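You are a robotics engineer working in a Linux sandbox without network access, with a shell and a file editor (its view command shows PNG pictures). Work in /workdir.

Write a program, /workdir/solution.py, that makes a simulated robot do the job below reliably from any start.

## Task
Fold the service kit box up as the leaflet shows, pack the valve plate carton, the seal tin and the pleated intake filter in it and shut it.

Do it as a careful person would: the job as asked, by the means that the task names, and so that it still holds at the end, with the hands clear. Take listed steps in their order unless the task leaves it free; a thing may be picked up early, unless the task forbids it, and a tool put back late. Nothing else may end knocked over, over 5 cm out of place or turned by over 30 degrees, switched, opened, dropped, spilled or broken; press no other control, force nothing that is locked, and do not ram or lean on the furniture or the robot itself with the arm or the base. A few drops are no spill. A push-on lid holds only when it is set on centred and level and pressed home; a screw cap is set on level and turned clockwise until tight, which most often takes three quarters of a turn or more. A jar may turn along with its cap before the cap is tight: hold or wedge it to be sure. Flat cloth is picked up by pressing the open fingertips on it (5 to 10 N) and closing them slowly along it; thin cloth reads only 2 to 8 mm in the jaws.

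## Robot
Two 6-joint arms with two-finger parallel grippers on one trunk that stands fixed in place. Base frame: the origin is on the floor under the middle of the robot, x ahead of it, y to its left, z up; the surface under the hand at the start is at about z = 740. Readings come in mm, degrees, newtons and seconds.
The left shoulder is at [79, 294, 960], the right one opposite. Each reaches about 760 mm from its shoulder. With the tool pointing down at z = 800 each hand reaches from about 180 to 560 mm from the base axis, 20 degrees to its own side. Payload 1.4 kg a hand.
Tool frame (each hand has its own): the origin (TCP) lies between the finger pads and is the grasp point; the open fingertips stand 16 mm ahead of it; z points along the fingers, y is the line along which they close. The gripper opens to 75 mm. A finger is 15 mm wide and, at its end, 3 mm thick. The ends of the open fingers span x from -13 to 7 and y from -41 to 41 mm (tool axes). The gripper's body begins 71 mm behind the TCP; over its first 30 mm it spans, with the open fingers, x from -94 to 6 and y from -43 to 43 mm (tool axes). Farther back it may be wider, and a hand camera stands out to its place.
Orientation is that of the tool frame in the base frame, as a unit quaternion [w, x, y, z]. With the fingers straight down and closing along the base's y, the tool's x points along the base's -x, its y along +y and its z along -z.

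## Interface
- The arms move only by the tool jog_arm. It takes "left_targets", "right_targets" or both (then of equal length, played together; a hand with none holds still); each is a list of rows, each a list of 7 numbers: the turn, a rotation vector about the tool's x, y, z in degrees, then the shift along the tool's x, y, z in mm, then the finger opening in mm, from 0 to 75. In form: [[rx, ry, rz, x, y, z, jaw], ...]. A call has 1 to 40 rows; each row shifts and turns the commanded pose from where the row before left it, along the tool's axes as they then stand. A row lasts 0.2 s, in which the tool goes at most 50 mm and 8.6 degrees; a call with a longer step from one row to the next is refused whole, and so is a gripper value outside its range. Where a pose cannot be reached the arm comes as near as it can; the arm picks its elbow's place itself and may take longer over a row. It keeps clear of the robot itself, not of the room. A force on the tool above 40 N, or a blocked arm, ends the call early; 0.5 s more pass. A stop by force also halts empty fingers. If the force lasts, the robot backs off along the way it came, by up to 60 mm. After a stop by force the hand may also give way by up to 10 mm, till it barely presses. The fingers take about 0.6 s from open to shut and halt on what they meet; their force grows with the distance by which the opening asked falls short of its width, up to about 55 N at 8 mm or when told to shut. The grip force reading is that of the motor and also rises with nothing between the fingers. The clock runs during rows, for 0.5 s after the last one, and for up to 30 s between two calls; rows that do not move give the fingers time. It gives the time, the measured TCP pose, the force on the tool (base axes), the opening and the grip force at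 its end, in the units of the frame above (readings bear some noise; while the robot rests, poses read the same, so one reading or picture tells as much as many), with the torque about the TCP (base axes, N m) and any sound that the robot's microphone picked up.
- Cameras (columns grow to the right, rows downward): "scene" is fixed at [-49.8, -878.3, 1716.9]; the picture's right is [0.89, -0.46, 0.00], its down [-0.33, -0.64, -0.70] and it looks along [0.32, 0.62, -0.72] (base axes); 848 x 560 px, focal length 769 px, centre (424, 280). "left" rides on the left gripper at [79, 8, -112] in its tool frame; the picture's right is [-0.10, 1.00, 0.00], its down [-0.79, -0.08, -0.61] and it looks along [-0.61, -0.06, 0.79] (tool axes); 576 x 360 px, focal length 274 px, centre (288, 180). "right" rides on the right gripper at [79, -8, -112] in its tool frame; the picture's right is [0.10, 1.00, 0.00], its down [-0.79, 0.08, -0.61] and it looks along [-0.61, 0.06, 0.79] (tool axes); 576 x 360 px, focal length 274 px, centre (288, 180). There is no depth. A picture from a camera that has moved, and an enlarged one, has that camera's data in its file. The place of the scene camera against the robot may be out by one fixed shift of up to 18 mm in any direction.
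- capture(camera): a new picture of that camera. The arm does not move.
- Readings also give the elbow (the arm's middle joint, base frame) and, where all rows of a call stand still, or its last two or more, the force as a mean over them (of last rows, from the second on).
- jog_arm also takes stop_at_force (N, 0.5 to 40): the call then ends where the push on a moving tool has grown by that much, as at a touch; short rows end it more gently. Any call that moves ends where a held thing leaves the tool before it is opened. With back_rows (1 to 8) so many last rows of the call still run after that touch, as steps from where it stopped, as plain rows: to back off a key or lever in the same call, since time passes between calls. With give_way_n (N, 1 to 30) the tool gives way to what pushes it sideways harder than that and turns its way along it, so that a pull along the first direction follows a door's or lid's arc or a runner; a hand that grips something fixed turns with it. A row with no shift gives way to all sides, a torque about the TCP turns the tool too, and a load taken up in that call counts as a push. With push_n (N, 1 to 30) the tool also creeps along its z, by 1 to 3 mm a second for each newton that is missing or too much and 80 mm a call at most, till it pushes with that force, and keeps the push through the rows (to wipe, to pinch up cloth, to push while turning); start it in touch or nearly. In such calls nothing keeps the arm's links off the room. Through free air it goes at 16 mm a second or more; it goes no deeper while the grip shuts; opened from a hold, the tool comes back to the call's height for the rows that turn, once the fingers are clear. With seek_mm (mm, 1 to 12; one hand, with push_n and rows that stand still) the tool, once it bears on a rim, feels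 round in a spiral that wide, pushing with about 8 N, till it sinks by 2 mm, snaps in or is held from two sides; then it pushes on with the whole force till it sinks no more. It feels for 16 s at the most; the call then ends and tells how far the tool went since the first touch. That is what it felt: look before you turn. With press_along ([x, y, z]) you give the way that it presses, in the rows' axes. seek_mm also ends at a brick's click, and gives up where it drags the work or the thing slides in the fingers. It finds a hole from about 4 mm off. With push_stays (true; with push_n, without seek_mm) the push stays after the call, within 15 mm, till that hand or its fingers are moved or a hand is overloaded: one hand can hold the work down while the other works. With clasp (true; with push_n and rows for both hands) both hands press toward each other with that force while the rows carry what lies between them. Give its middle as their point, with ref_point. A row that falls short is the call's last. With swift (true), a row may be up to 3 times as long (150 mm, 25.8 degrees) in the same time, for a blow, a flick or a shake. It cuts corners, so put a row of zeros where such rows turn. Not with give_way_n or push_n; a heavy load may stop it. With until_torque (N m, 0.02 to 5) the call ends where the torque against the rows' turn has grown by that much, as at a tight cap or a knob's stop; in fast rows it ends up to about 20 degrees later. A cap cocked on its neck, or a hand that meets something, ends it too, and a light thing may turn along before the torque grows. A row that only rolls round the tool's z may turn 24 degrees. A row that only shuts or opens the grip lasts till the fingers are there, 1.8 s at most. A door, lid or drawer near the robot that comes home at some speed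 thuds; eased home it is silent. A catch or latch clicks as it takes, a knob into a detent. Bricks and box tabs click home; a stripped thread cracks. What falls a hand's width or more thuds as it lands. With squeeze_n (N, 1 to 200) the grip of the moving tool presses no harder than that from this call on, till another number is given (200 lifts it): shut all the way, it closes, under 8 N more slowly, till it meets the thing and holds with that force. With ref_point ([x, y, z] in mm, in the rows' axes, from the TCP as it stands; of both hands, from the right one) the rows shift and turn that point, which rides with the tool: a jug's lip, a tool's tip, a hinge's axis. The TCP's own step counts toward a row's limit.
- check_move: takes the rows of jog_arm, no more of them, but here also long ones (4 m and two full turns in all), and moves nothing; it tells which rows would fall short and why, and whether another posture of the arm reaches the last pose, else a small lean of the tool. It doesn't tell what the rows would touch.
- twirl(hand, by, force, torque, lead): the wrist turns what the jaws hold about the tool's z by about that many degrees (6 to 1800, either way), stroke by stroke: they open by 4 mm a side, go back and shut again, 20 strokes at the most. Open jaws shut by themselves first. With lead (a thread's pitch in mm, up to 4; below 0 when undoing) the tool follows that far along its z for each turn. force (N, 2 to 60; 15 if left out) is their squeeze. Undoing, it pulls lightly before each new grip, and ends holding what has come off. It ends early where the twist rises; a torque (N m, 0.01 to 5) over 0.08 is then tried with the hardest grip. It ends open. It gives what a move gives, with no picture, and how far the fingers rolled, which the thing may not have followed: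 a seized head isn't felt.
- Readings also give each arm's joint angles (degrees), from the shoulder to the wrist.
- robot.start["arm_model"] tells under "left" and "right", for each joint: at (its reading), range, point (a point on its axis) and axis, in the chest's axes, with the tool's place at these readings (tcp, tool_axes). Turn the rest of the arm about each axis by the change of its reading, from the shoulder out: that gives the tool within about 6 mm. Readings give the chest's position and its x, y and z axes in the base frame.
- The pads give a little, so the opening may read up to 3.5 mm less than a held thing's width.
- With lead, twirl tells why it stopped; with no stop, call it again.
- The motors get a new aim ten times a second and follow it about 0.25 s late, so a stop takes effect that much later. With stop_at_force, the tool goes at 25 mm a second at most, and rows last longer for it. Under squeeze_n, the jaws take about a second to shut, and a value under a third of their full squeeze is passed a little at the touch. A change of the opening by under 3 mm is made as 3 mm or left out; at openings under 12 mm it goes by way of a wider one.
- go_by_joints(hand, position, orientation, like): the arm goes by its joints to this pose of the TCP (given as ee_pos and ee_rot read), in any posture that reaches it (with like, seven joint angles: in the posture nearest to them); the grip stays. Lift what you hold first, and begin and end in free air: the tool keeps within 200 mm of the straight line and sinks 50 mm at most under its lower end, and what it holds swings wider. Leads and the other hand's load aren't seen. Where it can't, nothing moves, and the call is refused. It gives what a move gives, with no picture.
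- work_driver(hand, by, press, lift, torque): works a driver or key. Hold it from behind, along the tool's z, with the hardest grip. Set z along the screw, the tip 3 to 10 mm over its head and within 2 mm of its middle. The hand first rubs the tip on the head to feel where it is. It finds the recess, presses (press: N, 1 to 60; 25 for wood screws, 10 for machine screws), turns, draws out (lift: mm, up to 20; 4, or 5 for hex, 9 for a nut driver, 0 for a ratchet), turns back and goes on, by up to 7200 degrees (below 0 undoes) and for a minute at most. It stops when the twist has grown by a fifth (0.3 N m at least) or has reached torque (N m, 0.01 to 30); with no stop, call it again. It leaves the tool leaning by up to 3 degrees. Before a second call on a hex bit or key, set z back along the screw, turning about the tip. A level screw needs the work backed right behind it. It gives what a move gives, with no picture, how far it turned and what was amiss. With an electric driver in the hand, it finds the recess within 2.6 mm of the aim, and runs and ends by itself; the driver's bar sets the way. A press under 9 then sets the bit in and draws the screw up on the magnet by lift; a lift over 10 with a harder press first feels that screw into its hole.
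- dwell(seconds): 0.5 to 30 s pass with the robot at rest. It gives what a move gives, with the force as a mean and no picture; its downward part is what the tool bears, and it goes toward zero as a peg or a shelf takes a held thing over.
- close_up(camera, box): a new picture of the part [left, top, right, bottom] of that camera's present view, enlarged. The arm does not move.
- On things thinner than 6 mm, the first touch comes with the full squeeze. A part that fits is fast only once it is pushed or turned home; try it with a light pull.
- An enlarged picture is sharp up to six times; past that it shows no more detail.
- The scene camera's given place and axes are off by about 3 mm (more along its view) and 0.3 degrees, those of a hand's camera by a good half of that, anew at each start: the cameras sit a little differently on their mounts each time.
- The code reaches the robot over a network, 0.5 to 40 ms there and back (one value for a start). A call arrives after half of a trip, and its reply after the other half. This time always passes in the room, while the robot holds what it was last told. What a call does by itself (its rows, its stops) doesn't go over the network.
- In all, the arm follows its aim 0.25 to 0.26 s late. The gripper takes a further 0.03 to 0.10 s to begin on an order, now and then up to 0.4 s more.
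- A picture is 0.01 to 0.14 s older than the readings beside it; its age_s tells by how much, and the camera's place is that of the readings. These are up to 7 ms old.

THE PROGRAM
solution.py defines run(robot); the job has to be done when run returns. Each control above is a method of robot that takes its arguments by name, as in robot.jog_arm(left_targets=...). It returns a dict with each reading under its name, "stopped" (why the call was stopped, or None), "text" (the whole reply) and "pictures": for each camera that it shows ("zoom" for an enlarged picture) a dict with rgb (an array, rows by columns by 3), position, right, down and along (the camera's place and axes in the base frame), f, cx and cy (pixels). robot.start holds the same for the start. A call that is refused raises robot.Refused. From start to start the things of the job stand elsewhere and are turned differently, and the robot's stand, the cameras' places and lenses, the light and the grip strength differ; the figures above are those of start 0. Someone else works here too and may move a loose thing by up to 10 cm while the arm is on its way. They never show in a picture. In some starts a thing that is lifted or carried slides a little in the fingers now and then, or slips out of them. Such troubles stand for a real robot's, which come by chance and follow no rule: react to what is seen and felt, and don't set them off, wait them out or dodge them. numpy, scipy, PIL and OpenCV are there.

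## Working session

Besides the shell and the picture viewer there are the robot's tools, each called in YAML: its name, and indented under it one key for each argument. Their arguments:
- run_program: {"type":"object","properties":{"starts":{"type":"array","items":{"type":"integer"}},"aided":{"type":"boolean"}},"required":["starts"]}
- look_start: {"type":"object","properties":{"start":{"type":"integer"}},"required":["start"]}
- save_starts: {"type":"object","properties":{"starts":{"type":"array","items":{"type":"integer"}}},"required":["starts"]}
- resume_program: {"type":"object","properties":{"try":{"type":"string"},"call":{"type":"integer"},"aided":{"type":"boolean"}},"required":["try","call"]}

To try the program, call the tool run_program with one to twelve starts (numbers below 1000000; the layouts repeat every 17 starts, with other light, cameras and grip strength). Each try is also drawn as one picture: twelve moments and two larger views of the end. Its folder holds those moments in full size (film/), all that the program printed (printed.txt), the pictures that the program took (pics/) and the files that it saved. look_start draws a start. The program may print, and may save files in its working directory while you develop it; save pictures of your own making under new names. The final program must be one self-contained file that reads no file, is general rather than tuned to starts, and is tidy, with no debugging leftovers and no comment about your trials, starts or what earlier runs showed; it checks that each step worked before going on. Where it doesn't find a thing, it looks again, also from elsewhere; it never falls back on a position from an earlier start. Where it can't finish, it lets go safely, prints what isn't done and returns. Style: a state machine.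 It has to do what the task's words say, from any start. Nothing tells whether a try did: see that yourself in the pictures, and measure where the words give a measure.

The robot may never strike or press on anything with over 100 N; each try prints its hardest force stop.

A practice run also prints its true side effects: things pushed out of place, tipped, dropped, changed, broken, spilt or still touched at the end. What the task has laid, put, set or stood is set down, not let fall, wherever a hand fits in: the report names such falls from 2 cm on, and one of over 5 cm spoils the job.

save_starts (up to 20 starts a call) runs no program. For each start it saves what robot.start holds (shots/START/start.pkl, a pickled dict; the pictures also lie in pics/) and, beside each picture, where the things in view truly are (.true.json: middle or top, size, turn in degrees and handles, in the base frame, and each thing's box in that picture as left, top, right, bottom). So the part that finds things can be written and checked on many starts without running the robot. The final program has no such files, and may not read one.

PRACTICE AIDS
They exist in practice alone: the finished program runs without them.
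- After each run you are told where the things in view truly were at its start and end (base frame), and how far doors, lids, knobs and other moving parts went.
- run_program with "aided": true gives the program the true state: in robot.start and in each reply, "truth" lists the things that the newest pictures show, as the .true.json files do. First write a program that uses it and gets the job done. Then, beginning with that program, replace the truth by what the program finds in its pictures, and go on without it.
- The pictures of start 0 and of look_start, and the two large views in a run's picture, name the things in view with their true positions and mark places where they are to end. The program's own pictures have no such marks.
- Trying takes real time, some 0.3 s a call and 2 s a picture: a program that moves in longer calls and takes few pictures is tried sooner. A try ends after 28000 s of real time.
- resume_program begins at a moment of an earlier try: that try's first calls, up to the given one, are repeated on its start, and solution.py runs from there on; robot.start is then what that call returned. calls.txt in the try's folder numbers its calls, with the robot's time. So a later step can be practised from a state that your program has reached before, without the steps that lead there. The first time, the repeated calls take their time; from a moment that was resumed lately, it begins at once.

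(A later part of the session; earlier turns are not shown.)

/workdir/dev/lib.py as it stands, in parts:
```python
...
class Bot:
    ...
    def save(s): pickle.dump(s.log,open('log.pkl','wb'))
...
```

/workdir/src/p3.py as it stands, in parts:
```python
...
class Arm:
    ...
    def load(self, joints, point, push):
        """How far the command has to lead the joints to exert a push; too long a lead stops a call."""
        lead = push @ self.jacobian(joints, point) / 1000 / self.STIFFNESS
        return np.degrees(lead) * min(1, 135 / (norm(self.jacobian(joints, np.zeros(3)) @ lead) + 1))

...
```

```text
truly, parts that move: service kit box right back ear turns from 90 (shut) to 0 (open) degrees: 0 at the start, -9.2 to 154.5 on the way, 89.6 at the end; service kit box right side turns from 90 (shut) to 0 (open) degrees: 0 at the start, 0 to 138.9 on the way, 89.1 at the end; service kit box right lid wing turns from 90 (shut) to 0 (open) degrees: 0 at the start, 0 to 172 on the way, 100.5 at the end; service kit box back wall turns from 90 (shut) to 0 (open) degrees: -0 at the start, -2.2 to 90.5 on the way, 89.4 at the end; service kit box lid turns from 90 (shut) to 0 (open) degrees: -0 at the start, -0.4 to 90.8 on the way, 90.8 at the end; service kit box right front ear turns from 90 (shut) to 0 (open) degrees: -0 at the start, -9.2 to 138.4 on the way, 89.6 at the end; service kit box lid flap turns from 90 (shut) to 0 (open) degrees: 0 at the start, 0 to 110.3 on the way, 89.3 at the end; service kit box front wall turns from 90 (shut) to 0 (open) degrees: -0 at the start, -0 to 91 on the way, 89.4 at the end

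start 2057: the program ran to its end; ended at 942 s after 563 calls; force stops 0; side effects: none; picture: runs/125_start2057/film.png
truly, at the start (base frame, mm): service kit box middle [354.0, 42.0, 741.0], turned 173.0 degrees; valve plate carton middle [424.0, -407.0, 749.0], turned 165.0 degrees; service kit box inside top [354.0, 40.0, 743.0], turned 173.0 degrees; seal tin middle [265.0, 310.0, 750.0], turned -135.0 degrees; pleated intake filter middle [465.0, 257.0, 751.0], turned -92.0 degrees; service kit box right back ear middle [232.0, -39.0, 741.0], turned to 0.0 degrees (shut 90.0, open 0.0); service kit box right front ear middle [256.0, 152.0, 741.0], turned to -0.0 degrees (shut 90.0, open 0.0); service kit box back wall middle [342.0, -53.0, 741.0], turned to -0.0 degrees (shut 90.0, open 0.0); service kit box right lid wing middle [230.0, -133.0, 741.0], turned to 0.0 degrees (shut 90.0, open 0.0); service kit box front wall middle [366.0, 137.0, 741.0], turned to -0.0 degrees (shut 90.0, open 0.0); service kit box wall top middle [369.0, 164.0, 741.0], turned to -0.0 degrees (shut 90.0, open 0.0); service kit box lid middle [330.0, -143.0, 741.0], turned to -0.0 degrees (shut 90.0, open 0.0); service kit box inner wall middle [373.0, 191.0, 741.0], turned to 0.0 degrees (shut 90.0, open 0.0); service kit box right side middle [244.0, 56.0, 741.0], turned to 0.0 degrees (shut 90.0, open 0.0); service kit box lid flap middle [319.0, -228.0, 741.0], turned to 0.0 degrees (shut 90.0, open 0.0); service kit box left back ear middle [451.0, -67.0, 741.0], turned to 0.0 degrees (shut 90.0, open 0.0)
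truly, at the end (base frame, mm): service kit box middle [396.0, -27.0, 741.0], turned 177.0 degrees; service kit box right back ear middle [332.0, -92.0, 766.0], turned to 89.4 degrees (shut 90.0, open 0.0); service kit box back wall middle [392.0, -100.0, 766.0], turned to 87.4 degrees (shut 90.0, open 0.0); service kit box lid middle [395.0, -34.0, 790.0], turned to 92.5 degrees (shut 90.0, open 0.0); service kit box right lid wing middle [317.0, -27.0, 772.0], turned to 100.4 degrees (shut 90.0, open 0.0); service kit box wall top middle [399.0, 42.0, 790.0], turned to 87.4 degrees (shut 90.0, open 0.0); service kit box right side middle [309.0, -23.0, 766.0], turned to 89.2 degrees (shut 90.0, open 0.0); service kit box front wall middle [399.0, 45.0, 766.0], turned to 89.4 degrees (shut 90.0, open 0.0); service kit box inner wall middle [399.0, 38.0, 766.0], turned to 91.8 degrees (shut 90.0, open 0.0); service kit box lid flap middle [399.0, 33.0, 770.0], turned to 87.1 degrees (shut 90.0, open 0.0); service kit box left side middle [482.0, -31.0, 766.0], turned to 89.2 degrees (shut 90.0, open 0.0); box leaflet middle [657.0, -114.0, 873.0], turned -82.0 degrees
truly, parts that move: service kit box right back ear turns from 90 (shut) to 0 (open) degrees: 0 at the start, -6.3 to 155 on the way, 89.4 at the end; service kit box right front ear turns from 90 (shut) to 0 (open) degrees: -0 at the start, -6.3 to 137.1 on the way, 89.6 at the end; service kit box back wall turns from 90 (shut) to 0 (open) degrees: -0 at the start, -1.3 to 90.5 on the way, 87.4 at the end; service kit box right lid wing turns from 90 (shut) to 0 (open) degrees: 0 at the start, 0 to 172 on the way, 100.4 at the end; service kit box front wall turns from 90 (shut) to 0 (open) degrees: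 -0 at the start, -0.1 to 92.6 on the way, 89.4 at the end; service kit box wall top turns from 90 (shut) to 0 (open) degrees: -0 at the start, -0 to 113.2 on the way, 87.4 at the end; service kit box lid turns from 90 (shut) to 0 (open) degrees: -0 at the start, -0.5 to 92.5 on the way, 92.5 at the end; service kit box inner wall turns from 90 (shut) to 0 (open) degrees: 0 at the start, 0 to 107.2 on the way, 91.8 at the end
pack tin failed: the tin is not where it was

start 2058: the program ran to its end; ended at 1015 s after 588 calls; force stops 0; side effects: none; picture: runs/125_start2058/film.png
truly, at the start (base frame, mm): service kit box middle [353.0, -59.0, 741.0], turned 165.0 degrees; valve plate carton middle [449.0, -418.0, 749.0], turned 100.0 degrees; service kit box inside top [353.0, -61.0, 743.0], turned 165.0 degrees; seal tin middle [325.0, 203.0, 750.0], turned -12.0 degrees; pleated intake filter middle [482.0, 158.0, 751.0], turned -19.0 degrees; service kit box back wall middle [328.0, -152.0, 741.0], turned to -0.0 degrees (shut 90.0, open 0.0); service kit box right back ear middle [221.0, -123.0, 741.0], turned to 0.0 degrees (shut 90.0, open 0.0); service kit box lid middle [304.0, -239.0, 741.0], turned to -0.0 degrees (shut 90.0, open 0.0); service kit box right lid wing middle [207.0, -216.0, 741.0], turned to 0.0 degrees (shut 90.0, open 0.0); service kit box right side middle [246.0, -31.0, 741.0], turned to 0.0 degrees (shut 90.0, open 0.0); service kit box left back ear middle [435.0, -180.0, 741.0], turned to 0.0 degrees (shut 90.0, open 0.0); service kit box left lid wing middle [400.0, -268.0, 741.0], turned to 0.0 degrees (shut 90.0, open 0.0); service kit box left side middle [460.0, -88.0, 741.0], turned to 0.0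 degrees (shut 90.0, open 0.0); service kit box lid flap middle [282.0, -322.0, 741.0], turned to 0.0 degrees (shut 90.0, open 0.0); service kit box front wall middle [378.0, 33.0, 741.0], turned to -0.0 degrees (shut 90.0, open 0.0); service kit box right front ear middle [272.0, 63.0, 741.0], turned to -0.0 degrees (shut 90.0, open 0.0)
truly, at the end (base frame, mm): service kit box inside top [393.0, -21.0, 743.0], turned 177.0 degrees; service kit box back wall middle [389.0, -92.0, 766.0], turned to 87.6 degrees (shut 90.0, open 0.0); service kit box lid middle [393.0, -26.0, 787.0], turned to 94.9 degrees (shut 90.0, open 0.0); service kit box right lid wing middle [314.0, -19.0, 769.0], turned to 99.9 degrees (shut 90.0, open 0.0); service kit box right side middle [307.0, -14.0, 766.0], turned to 89.7 degrees (shut 90.0, open 0.0); service kit box wall top middle [398.0, 49.0, 790.0], turned to 84.8 degrees (shut 90.0, open 0.0); service kit box front wall middle [398.0, 52.0, 766.0], turned to 89.5 degrees (shut 90.0, open 0.0); service kit box inner wall middle [397.0, 46.0, 766.0], turned to 95.7 degrees (shut 90.0, open 0.0); service kit box lid flap middle [397.0, 41.0, 764.0], turned to 83.2 degrees (shut 90.0, open 0.0); box leaflet middle [654.0, -155.0, 873.0], turned -91.0 degrees; service kit box left side middle [480.0, -24.0, 766.0], turned to 89.7 degrees (shut 90.0, open 0.0)
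truly, parts that move: service kit box back wall turns from 90 (shut) to 0 (open) degrees: -0 at the start, -1.2 to 90.5 on the way, 87.6 at the end; service kit box right back ear turns from 90 (shut) to 0 (open) degrees: 0 at the start, -7.4 to 154.5 on the way, 89.6 at the end; service kit box lid turns from 90 (shut) to 0 (open) degrees: -0 at the start, -0.4 to 94.9 on the way, 94.9 at the end; service kit box right lid wing turns from 90 (shut) to 0 (open) degrees: 0 at the start, 0 to 172 on the way, 99.9 at the end; service kit box right side turns from 90 (shut) to 0 (open) degrees: 0 at the start, 0 to 138.1 on the way, 89.7 at the end; service kit box left back ear turns from 90 (shut) to 0 (open) degrees: 0 at the start, -0.6 to 154.6 on the way, 89.6 at the end; service kit box left lid wing turns from 90 (shut) to 0 (open) degrees: 0 at the start, 0 to 171.3 on the way, 98.2 at the end; service kit box left side turns from 90 (shut) to 0 (open) degrees: 0 at the start, 0 to 132.9 on the way, 89.7 at the end

start 2059: the program ran to its end; ended at 1020 s after 572 calls; force stops 0; side effects: none; picture: runs/125_start2059/film.png
truly, at the start (base frame, mm): service kit box middle [328.0, 17.0, 741.0], turned -162.0 degrees; valve plate carton middle [322.0, -381.0, 749.0], turned 70.0 degrees; service kit box inside top [328.0, 15.0, 743.0], turned -162.0 degrees; seal tin middle [227.0, 267.0, 750.0], turned 28.0 degrees; pleated intake filter middle [412.0, 248.0, 751.0], turned 58.0 degrees; service kit box left front ear middle [403.0, 144.0, 741.0], turned to -0.0 degrees (shut 90.0, open 0.0); service kit box right back ear middle [252.0, -108.0, 741.0], turned to 0.0 degrees (shut 90.0, open 0.0); service kit box inner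 wall middle [282.0, 160.0, 741.0], turned to 0.0 degrees (shut 90.0, open 0.0); service kit box wall top middle [290.0, 134.0, 741.0], turned to -0.0 degrees (shut 90.0, open 0.0); service kit box right side middle [222.0, -17.0, 741.0], turned to 0.0 degrees (shut 90.0, open 0.0); service kit box back wall middle [357.0, -74.0, 741.0], turned to -0.0 degrees (shut 90.0, open 0.0); service kit box front wall middle [298.0, 108.0, 741.0], turned to -0.0 degrees (shut 90.0, open 0.0); service kit box right lid wing middle [291.0, -194.0, 741.0], turned to 0.0 degrees (shut 90.0, open 0.0); service kit box lid middle [385.0, -160.0, 741.0], turned to -0.0 degrees (shut 90.0, open 0.0); service kit box left side middle [433.0, 51.0, 741.0], turned to 0.0 degrees (shut 90.0, open 0.0); service kit box right front ear middle [193.0, 76.0, 741.0], turned to -0.0 degrees (shut 90.0, open 0.0)
truly, at the end (base frame, mm): service kit box inside top [398.0, -31.0, 743.0], turned 178.0 degrees; service kit box back wall middle [395.0, -101.0, 766.0], turned to 89.0 degrees (shut 90.0, open 0.0); service kit box lid middle [398.0, -35.0, 786.0], turned to 93.9 degrees (shut 90.0, open 0.0); service kit box right lid wing middle [318.0, -30.0, 768.0], turned to 98.2 degrees (shut 90.0, open 0.0); service kit box right side middle [311.0, -26.0, 766.0], turned to 89.6 degrees (shut 90.0, open 0.0); service kit box wall top middle [401.0, 39.0, 790.0], turned to 84.7 degrees (shut 90.0, open 0.0); service kit box front wall middle [401.0, 43.0, 766.0], turned to 89.4 degrees (shut 90.0, open 0.0); service kit box inner wall middle [400.0, 36.0, 766.0], turned to 94.4 degrees (shut 90.0, open 0.0); service kit box left side middle [485.0, -32.0, 766.0], turned to 89.6 degrees (shut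 90.0, open 0.0)
truly, parts that move: service kit box left front ear turns from 90 (shut) to 0 (open) degrees: -0 at the start, -4.3 to 137.5 on the way, 89.6 at the end; service kit box right back ear turns from 90 (shut) to 0 (open) degrees: 0 at the start, -8.1 to 155 on the way, 89.8 at the end; service kit box inner wall turns from 90 (shut) to 0 (open) degrees: 0 at the start, 0 to 105.8 on the way, 94.4 at the end; service kit box wall top turns from 90 (shut) to 0 (open) degrees: -0 at the start, -0 to 111 on the way, 84.7 at the end; service kit box right side turns from 90 (shut) to 0 (open) degrees: 0 at the start, 0 to 138.5 on the way, 89.6 at the end; service kit box back wall turns from 90 (shut) to 0 (open) degrees: -0 at the start, -1 to 90.5 on the way, 89 at the end; service kit box front wall turns from 90 (shut) to 0 (open) degrees: -0 at the start, -0 to 91 on the way, 89.4 at the end; service kit box right lid wing turns from 90 (shut) to 0 (open) degrees: 0 at the start, 0 to 172 on the way, 98.2 at the end
move_aside carton failed: the carton is not where it was

start 2060: the program ran to its end; ended at 947 s after 565 calls; force stops 1, the hardest at 40 N; side effects: none; picture: runs/125_start2060/film.png
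truly, at the start (base frame, mm): service kit box middle [418.0, 14.0, 741.0], turned -178.0 degrees; valve plate carton middle [609.0, -255.0, 749.0], turned -49.0 degrees; service kit box inside top [418.0, 12.0, 743.0], turned -178.0 degrees; seal tin middle [483.0, 266.0, 750.0], turned 86.0 degrees; pleated intake filter middle [422.0, 343.0, 751.0], turned 15.0 degrees; service kit box right back ear middle [311.0, -84.0, 741.0], turned to 0.0 degrees (shut 90.0, open 0.0); service kit box right lid wing middle [323.0, -178.0, 741.0], turned to 0.0 degrees (shut 90.0, open 0.0); service kit box back wall middle [421.0, -82.0, 741.0], turned to -0.0 degrees (shut 90.0, open 0.0); service kit box right side middle [308.0, 11.0, 741.0], turned to 0.0 degrees (shut 90.0, open 0.0); service kit box lid middle [423.0, -172.0, 741.0], turned to -0.0 degrees (shut 90.0, open 0.0); service kit box right front ear middle [305.0, 108.0, 741.0], turned to -0.0 degrees (shut 90.0, open 0.0); service kit box lid flap middle [426.0, -258.0, 741.0], turned to 0.0 degrees (shut 90.0, open 0.0); service kit box inner wall middle [414.0, 164.0, 741.0], turned to 0.0 degrees (shut 90.0, open 0.0); service kit box wall top middle [415.0, 137.0, 741.0], turned to -0.0 degrees (shut 90.0, open 0.0); service kit box front wall middle [416.0, 110.0, 741.0], turned to -0.0 degrees (shut 90.0, open 0.0); service kit box left back ear middle [531.0, -78.0, 741.0], turned to 0.0 degrees (shut 90.0, open 0.0)
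truly, at the end (base frame, mm): service kit box inside top [404.0, -24.0, 743.0], turned 179.0 degrees; service kit box back wall middle [402.0, -95.0, 766.0], turned to 87.6 degrees (shut 90.0, open 0.0); service kit box wall top middle [405.0, 46.0, 790.0], turned to 83.4 degrees (shut 90.0, open 0.0); service kit box right lid wing middle [324.0, -26.0, 768.0], turned to 98.2 degrees (shut 90.0, open 0.0); service kit box lid middle [403.0, -29.0, 786.0], turned to 95.2 degrees (shut 90.0, open 0.0); service kit box front wall middle [405.0, 50.0, 766.0], turned to 89.4 degrees (shut 90.0, open 0.0); service kit box right side middle [317.0, -20.0, 766.0], turned to 89.7 degrees (shut 90.0, open 0.0); service kit box inner wall middle [405.0, 42.0, 767.0], turned to 95.8 degrees (shut 90.0, open 0.0); service kit box lid flap middle [405.0, 38.0, 763.0], turned to 84.4 degrees (shut 90.0, open 0.0); service kit box left side middle [490.0, -24.0, 766.0], turned to 89.7 degrees (shut 90.0, open 0.0)
truly, parts that move: service kit box right back ear turns from 90 (shut) to 0 (open) degrees: 0 at the start, -7.8 to 155.2 on the way, 89.6 at the end; service kit box right lid wing turns from 90 (shut) to 0 (open) degrees: 0 at the start, 0 to 172 on the way, 98.2 at the end; service kit box back wall turns from 90 (shut) to 0 (open) degrees: -0 at the start, -0.9 to 90.5 on the way, 87.6 at the end; service kit box right side turns from 90 (shut) to 0 (open) degrees: 0 at the start, 0 to 138.3 on the way, 89.7 at the end; service kit box lid turns from 90 (shut) to 0 (open) degrees: -0 at the start, -0.6 to 95.3 on the way, 95.2 at the end; service kit box right front ear turns from 90 (shut) to 0 (open) degrees: -0 at the start, -7.8 to 138.1 on the way, 89.6 at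 the end; service kit box lid flap turns from 90 (shut) to 0 (open) degrees: 0 at the start, 0 to 104.4 on the way, 84.4 at the end; service kit box inner wall turns from 90 (shut) to 0 (open) degrees: 0 at the start, 0 to 109.4 on the way, 95.8 at the end

start 2061: the program ran to its end; ended at 939 s after 565 calls; force stops 1, the hardest at 40 N; side effects: none; picture: runs/125_start2061/film.png
truly, at the start (base frame, mm): service kit box middle [529.0, 46.0, 741.0], turned -164.0 degrees; valve plate carton middle [410.0, -447.0, 749.0], turned -93.0 degrees; service kit box inside top [530.0, 44.0, 743.0], turned -164.0 degrees; seal tin middle [461.0, 317.0, 750.0], turned -37.0 degrees; pleated intake filter middle [580.0, 330.0, 751.0], turned 173.0 degrees; service kit box right side middle [423.0, 15.0, 741.0], turned to 0.0 degrees (shut 90.0, open 0.0); service kit box right back ear middle [450.0, -76.0, 741.0], turned to 0.0 degrees (shut 90.0, open 0.0); service kit box right front ear middle [396.0, 109.0, 741.0], turned to -0.0 degrees (shut 90.0, open 0.0); service kit box right lid wing middle [486.0, -164.0, 741.0], turned to 0.0 degrees (shut 90.0, open 0.0); service kit box back wall middle [556.0, -46.0, 741.0], turned to -0.0 degrees (shut 90.0, open 0.0); service kit box front wall middle [502.0, 138.0, 741.0], turned to -0.0 degrees (shut 90.0, open 0.0); service kit box wall top middle [495.0, 164.0, 741.0], turned to -0.0 degrees (shut 90.0, open 0.0); service kit box inner wall middle [487.0, 190.0, 741.0], turned to 0.0 degrees (shut 90.0, open 0.0); service kit box lid middle [581.0, -133.0, 741.0], turned to 0.0 degrees (shut 90.0, open 0.0)
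truly, at the end (base frame, mm): service kit box inside top [389.0, -40.0, 743.0], turned 177.0 degrees; service kit box right back ear middle [326.0, -104.0, 766.0], turned to 89.6 degrees (shut 90.0, open 0.0); service kit box back wall middle [385.0, -111.0, 766.0], turned to 87.6 degrees (shut 90.0, open 0.0); service kit box wall top middle [392.0, 30.0, 790.0], turned to 82.7 degrees (shut 90.0, open 0.0); service kit box right lid wing middle [309.0, -40.0, 768.0], turned to 98.0 degrees (shut 90.0, open 0.0); service kit box lid middle [388.0, -46.0, 786.0], turned to 95.2 degrees (shut 90.0, open 0.0); service kit box right side middle [302.0, -35.0, 766.0], turned to 89.7 degrees (shut 90.0, open 0.0); service kit box front wall middle [392.0, 33.0, 766.0], turned to 89.4 degrees (shut 90.0, open 0.0); service kit box inner wall middle [392.0, 26.0, 767.0], turned to 96.4 degrees (shut 90.0, open 0.0); service kit box lid flap middle [391.0, 22.0, 763.0], turned to 84.4 degrees (shut 90.0, open 0.0); service kit box left side middle [475.0, -43.0, 766.0], turned to 89.7 degrees (shut 90.0, open 0.0)
truly, parts that move: service kit box right side turns from 90 (shut) to 0 (open) degrees: 0 at the start, 0 to 137 on the way, 89.7 at the end; service kit box right back ear turns from 90 (shut) to 0 (open) degrees: 0 at the start, -5.2 to 155 on the way, 89.6 at the end; service kit box right front ear turns from 90 (shut) to 0 (open) degrees: -0 at the start, -5.2 to 137.8 on the way, 89.6 at the end; service kit box right lid wing turns from 90 (shut) to 0 (open) degrees: 0 at the start, 0 to 172 on the way, 98 at the end; service kit box back wall turns from 90 (shut) to 0 (open) degrees: -0 at the start, -0.9 to 90.6 on the way, 87.6 at the end; service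 kit box front wall turns from 90 (shut) to 0 (open) degrees: -0 at the start, -0 to 90.5 on the way, 89.4 at the end; service kit box wall top turns from 90 (shut) to 0 (open) degrees: -0 at the start, -0 to 109.4 on the way, 82.7 at the end; service kit box inner wall turns from 90 (shut) to 0 (open) degrees: 0 at the start, 0 to 109.6 on the way, 96.4 at the end

start 2062: the program ran to its end; ended at 917 s after 543 calls; force stops 1, the hardest at 40 N; side effects: none; picture: runs/125_start2062/film.png
truly, at the start (base frame, mm): service kit box middle [403.0, 43.0, 741.0], turned 177.0 degrees; valve plate carton middle [317.0, -491.0, 749.0], turned -99.0 degrees; service kit box inside top [403.0, 41.0, 743.0], turned 177.0 degrees; seal tin middle [386.0, 296.0, 750.0], turned 155.0 degrees; pleated intake filter middle [474.0, 399.0, 751.0], turned 150.0 degrees; service kit box inner wall middle [411.0, 193.0, 741.0], turned to 0.0 degrees (shut 90.0, open 0.0); service kit box wall top middle [410.0, 166.0, 741.0], turned to -0.0 degrees (shut 90.0, open 0.0); service kit box right front ear middle [298.0, 147.0, 741.0], turned to -0.0 degrees (shut 90.0, open 0.0); service kit box front wall middle [408.0, 139.0, 741.0], turned to -0.0 degrees (shut 90.0, open 0.0); service kit box right back ear middle [288.0, -46.0, 741.0], turned to 0.0 degrees (shut 90.0, open 0.0); service kit box right lid wing middle [293.0, -140.0, 741.0], turned to 0.0 degrees (shut 90.0, open 0.0); service kit box right side middle [293.0, 49.0, 741.0], turned to 0.0 degrees (shut 90.0, open 0.0); service kit box back wall middle [398.0, -53.0, 741.0], turned to -0.0 degrees (shut 90.0, open 0.0); service kit box lid middle [393.0, -143.0, 741.0], turned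 to -0.0 degrees (shut 90.0, open 0.0); service kit box left front ear middle [519.0, 134.0, 741.0], turned to -0.0 degrees (shut 90.0, open 0.0); service kit box lid flap middle [388.0, -229.0, 741.0], turned to 0.0 degrees (shut 90.0, open 0.0)
truly, at the end (base frame, mm): service kit box middle [394.0, -11.0, 741.0], turned -179.0 degrees; service kit box right back ear middle [336.0, -81.0, 766.0], turned to 89.4 degrees (shut 90.0, open 0.0); service kit box back wall middle [396.0, -83.0, 766.0], turned to 87.3 degrees (shut 90.0, open 0.0); service kit box wall top middle [393.0, 58.0, 790.0], turned to 90.1 degrees (shut 90.0, open 0.0); service kit box right lid wing middle [316.0, -17.0, 773.0], turned to 100.9 degrees (shut 90.0, open 0.0); service kit box lid middle [395.0, -18.0, 791.0], turned to 91.7 degrees (shut 90.0, open 0.0); service kit box front wall middle [393.0, 61.0, 766.0], turned to 89.4 degrees (shut 90.0, open 0.0); service kit box right side middle [308.0, -13.0, 766.0], turned to 89.3 degrees (shut 90.0, open 0.0); service kit box lid flap middle [393.0, 50.0, 772.0], turned to 87.8 degrees (shut 90.0, open 0.0); service kit box left side middle [481.0, -9.0, 766.0], turned to 89.2 degrees (shut 90.0, open 0.0)
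truly, parts that move: service kit box inner wall turns from 90 (shut) to 0 (open) degrees: 0 at the start, 0 to 109.3 on the way, 89.1 at the end; service kit box wall top turns from 90 (shut) to 0 (open) degrees: -0 at the start, -0 to 112.5 on the way, 90.1 at the end; service kit box right front ear turns from 90 (shut) to 0 (open) degrees: -0 at the start, -7.7 to 138 on the way, 89.6 at the end; service kit box front wall turns from 90 (shut) to 0 (open) degrees: -0 at the start, -0 to 91.3 on the way, 89.4 at the end; service kit box right back ear turns from 90 (shut) to 0 (open) degrees: 0 at the start, -7.6 to 154.8 on the way, 89.4 at the end; service kit box right lid wing turns from 90 (shut) to 0 (open) degrees: 0 at the start, 0 to 172 on the way, 100.9 at the end; service kit box right side turns from 90 (shut) to 0 (open) degrees: 0 at the start, 0 to 138.2 on the way, 89.3 at the end; service kit box back wall turns from 90 (shut) to 0 (open) degrees: -0 at the start, -1 to 90.5 on the way, 87.3 at the end
pack carton failed: the carton is not where it was
```

```bash
cd /workdir; cat dev/fin.py; python dev/fin.py 125; python -c "
from PIL import Image; print(Image.open('/tmp/c.png').size)"
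```

```text
import sys,glob,os
from PIL import Image,ImageDraw
rows=[]
for d in sorted(glob.glob(f'/workdir/runs/{sys.argv[1]}_start*')):
    p=sorted(glob.glob(d+'/pics/*.png'),key=lambda f:int(os.path.basename(f).split('_')[0]))
    ims=[Image.open(f).convert('RGB').resize((400,250)) for f in (p[-4],p[-1])]
    ImageDraw.Draw(ims[0]).text((3,3),d.split('/')[-1],fill=(255,255,0)); rows+=ims
M=Image.new('RGB',(1600,250*((len(rows)+3)//4)))
for i,im in enumerate(rows): M.paste(im,(i%4*400,i//4*250))
M.save('/tmp/c.png')
(1600, 1500)
```

View /tmp/c.png

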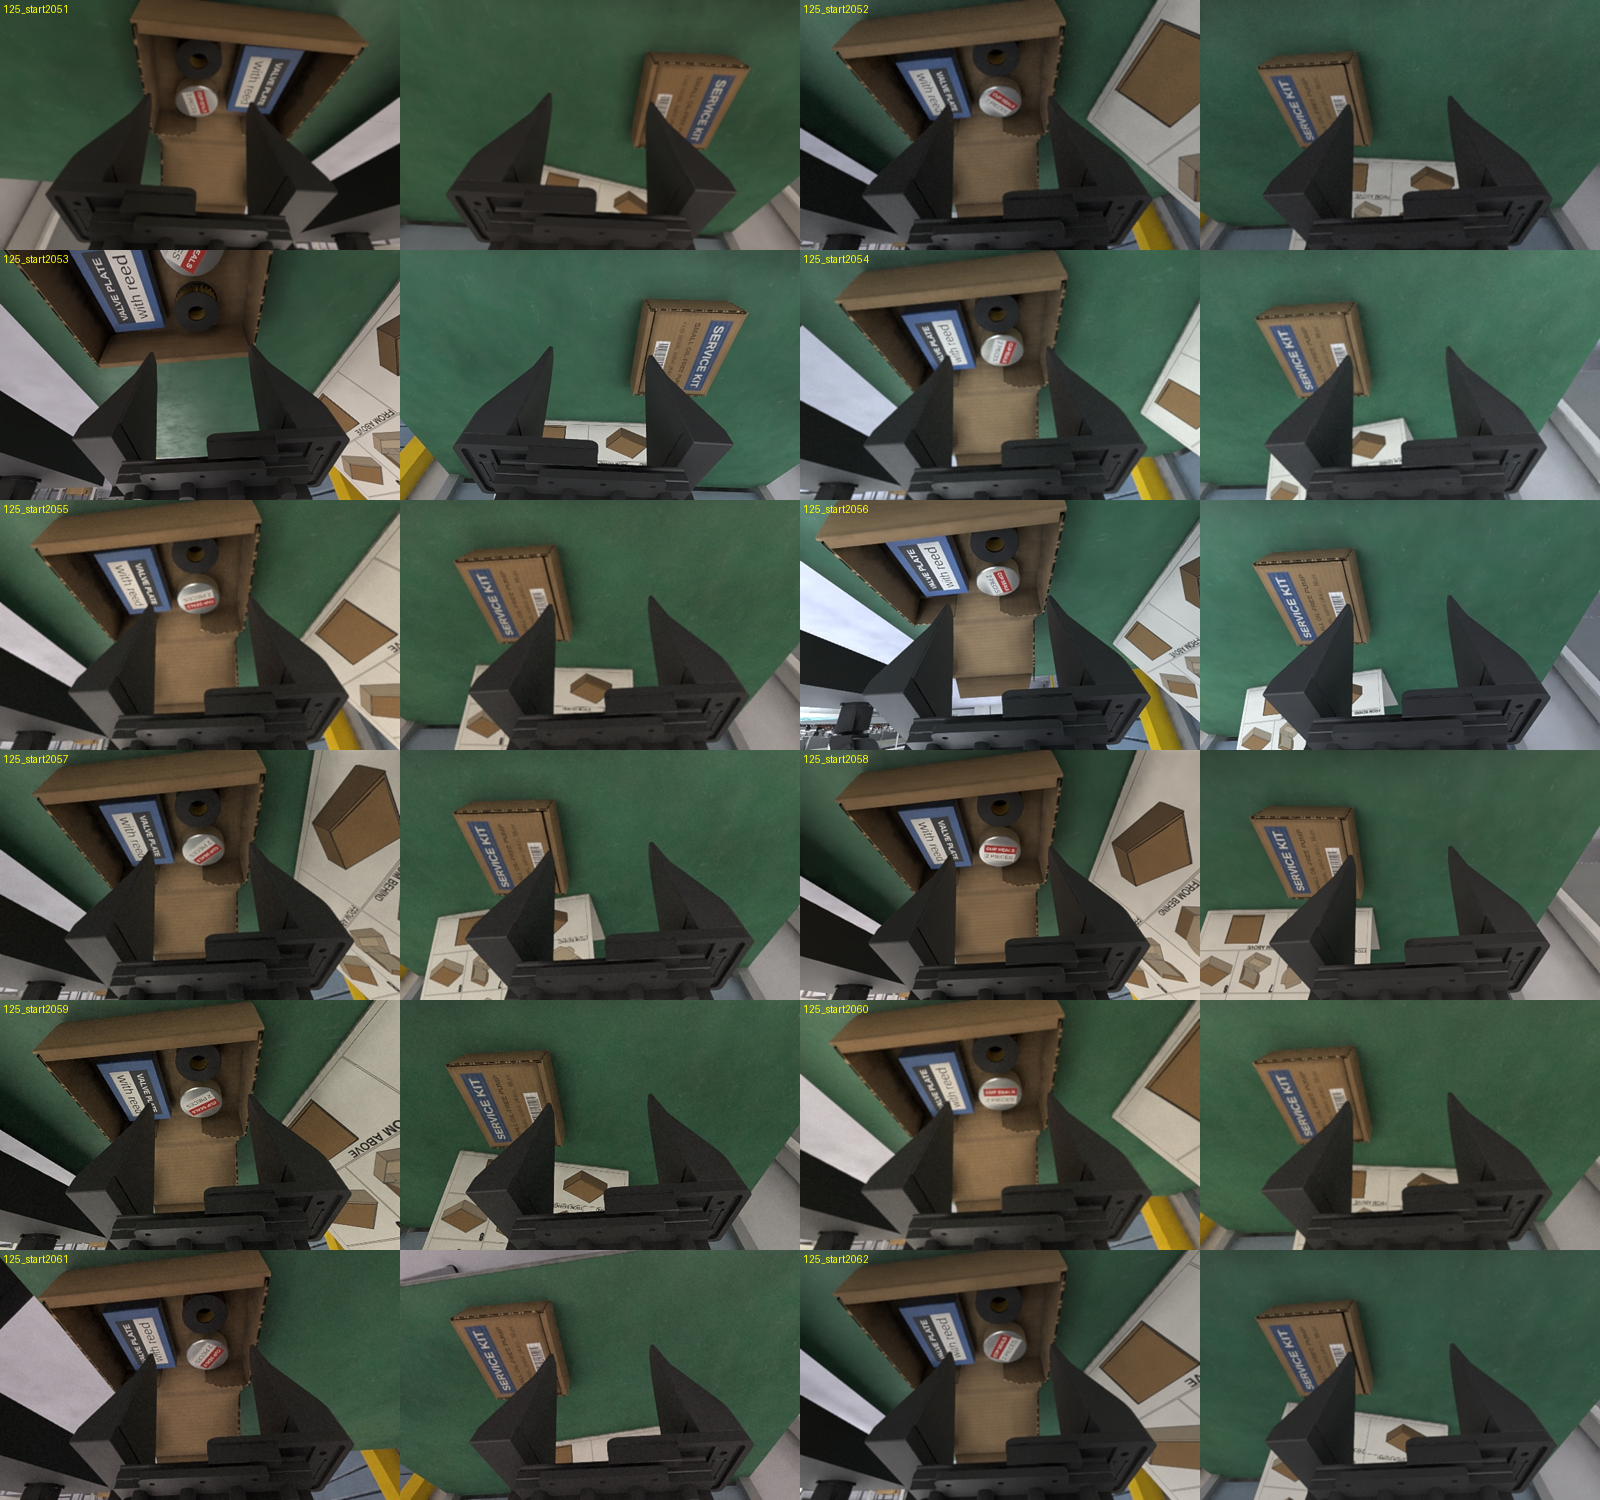

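```bash
cd /workdir && python - <<'E'
import glob,os,json,re
import numpy as np
from PIL import Image,ImageDraw
out=[]
for s in (2057,2059,2062):
    d=f'runs/125_start{s}'
    P=sorted(glob.glob(d+'/pics/*.png'),key=lambda f:int(os.path.basename(f).split('_')[0]))
    P=[p for p in P if 'scene' not in p]
    Z=[json.load(open(p[:-3]+'json'))['position'] for p in P]
    # a survey is a left picture followed at once by a right one
    n=[int(os.path.basename(p).split('_')[0]) for p in P]
    first=[i for i in range(6,len(P)-1) if 'left' in P[i] and 'right' in P[i+1] and n[i+1]==n[i]+1 and Z[i][2]>1000 and Z[i+1][2]>1000 and not(Z[i-1][2]>1050 and Z[i-2][2]>1050)]
    print(s,[os.path.basename(P[i]) for i in first])
    i=first[0]; hand='left' if s==2057 else 'right'
    for j in (i-2,i-1,i+2+(hand=='right')):
        im=Image.open(P[j]).convert('RGB'); ImageDraw.Draw(im).text((3,3),f'{s} '+os.path.basename(P[j])+' '+str(np.round(Z[j])),fill=(255,255,0)); out.append(np.array(im))
Image.fromarray(np.vstack([np.hstack(out[i:i+3]) for i in range(0,9,3)])).save('/tmp/m.png')
E
```

```text
2057 ['529_left.png']
2059 ['022_left.png']
2062 ['494_left.png']
```

View /tmp/m.png

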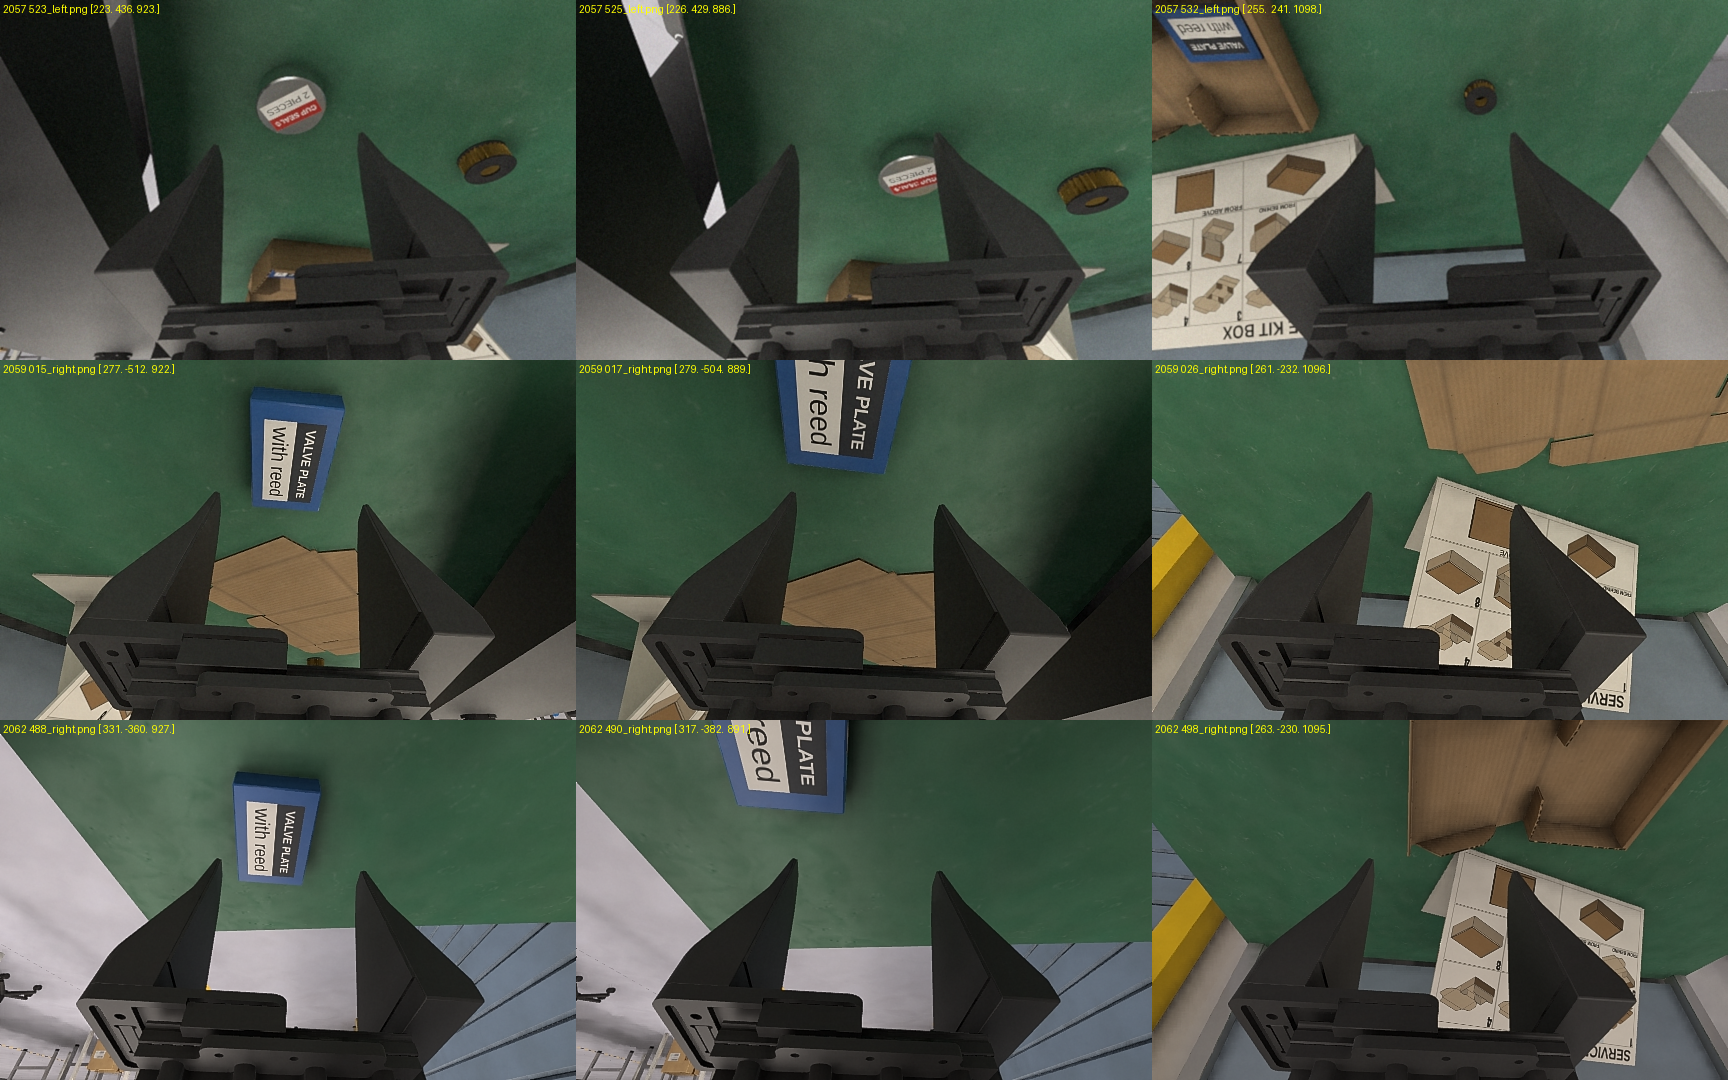

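View /workdir/runs/125_start2052/film.png

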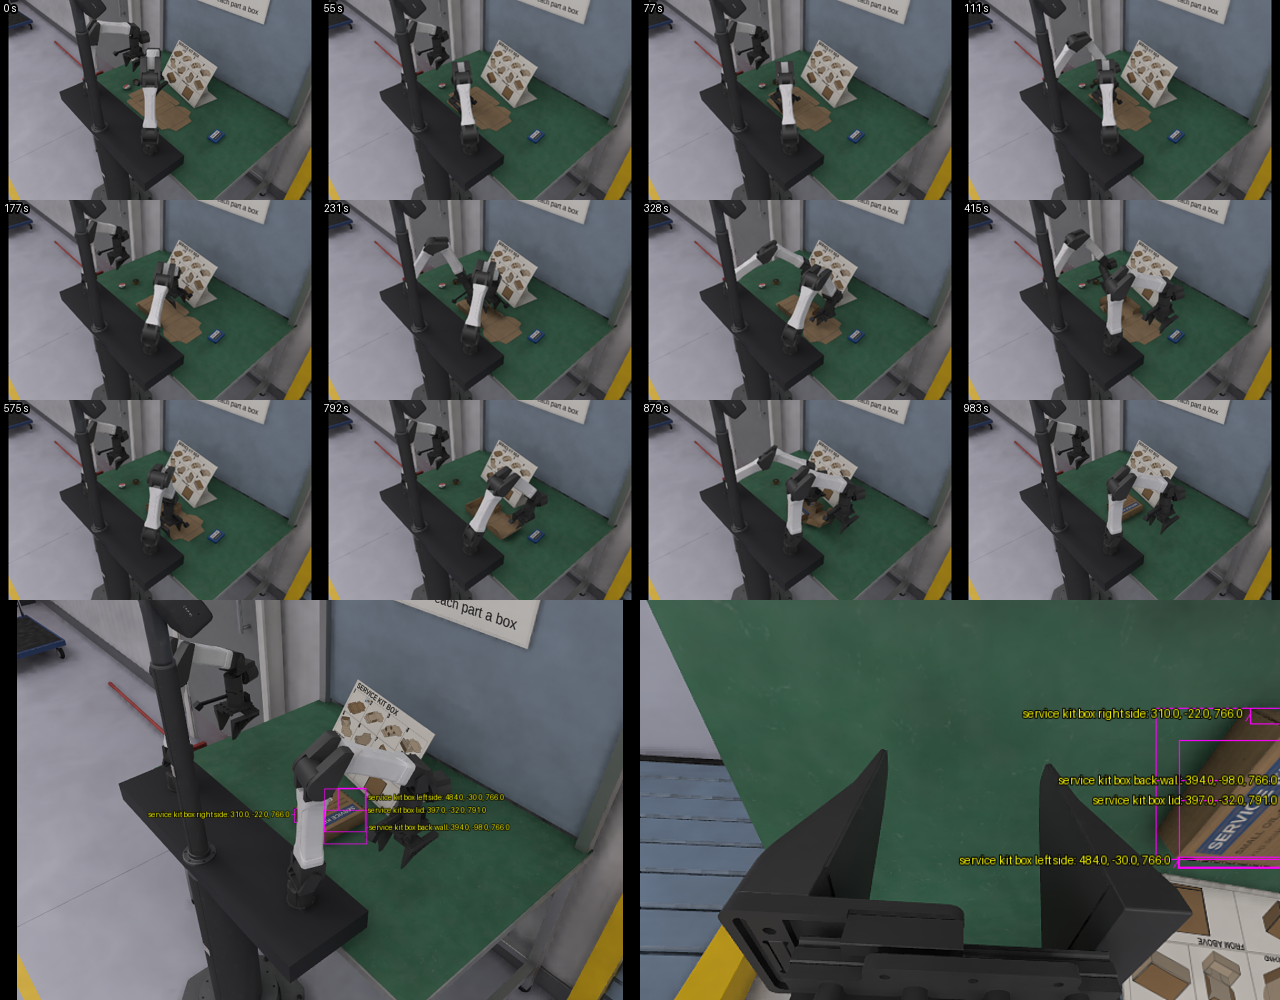

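```bash
cd /workdir && cmp solution.py runs/125_start2062/solution.py && cmp solution.py bak/solution_125.py && echo "identical to tested"; grep -nE "open\(|pickle|json|truth|glob|Dev\b|RESUME|import " solution.py; grep -n "print(" solution.py; grep -niE "#.*(trial|start [0-9]|run [0-9]|earlier|debug)" solution.py; tail -3 solution.py; cat runs/125_start*/printed.txt
```

```text
identical to tested
6:import collections
7:import contextlib
8:import copy
9:import itertools
10:import math
11:import re
13:import cv2
14:import numpy as np
15:from scipy.spatial.distance import cdist
16:from scipy.spatial.transform import Rotation
1284:                print('Not done: no success with', step.__name__, *arguments, '-', self.left_to_do())
1290:                print(step.__name__, *arguments, 'failed:', trouble)

def run(robot):
    Job(robot).run()
roll failed: the inner wall does not go down
roll failed: the inner wall does not go down
pack tin failed: the tin is not where it was
move_aside carton failed: the carton is not where it was
pack carton failed: the carton is not where it was
```

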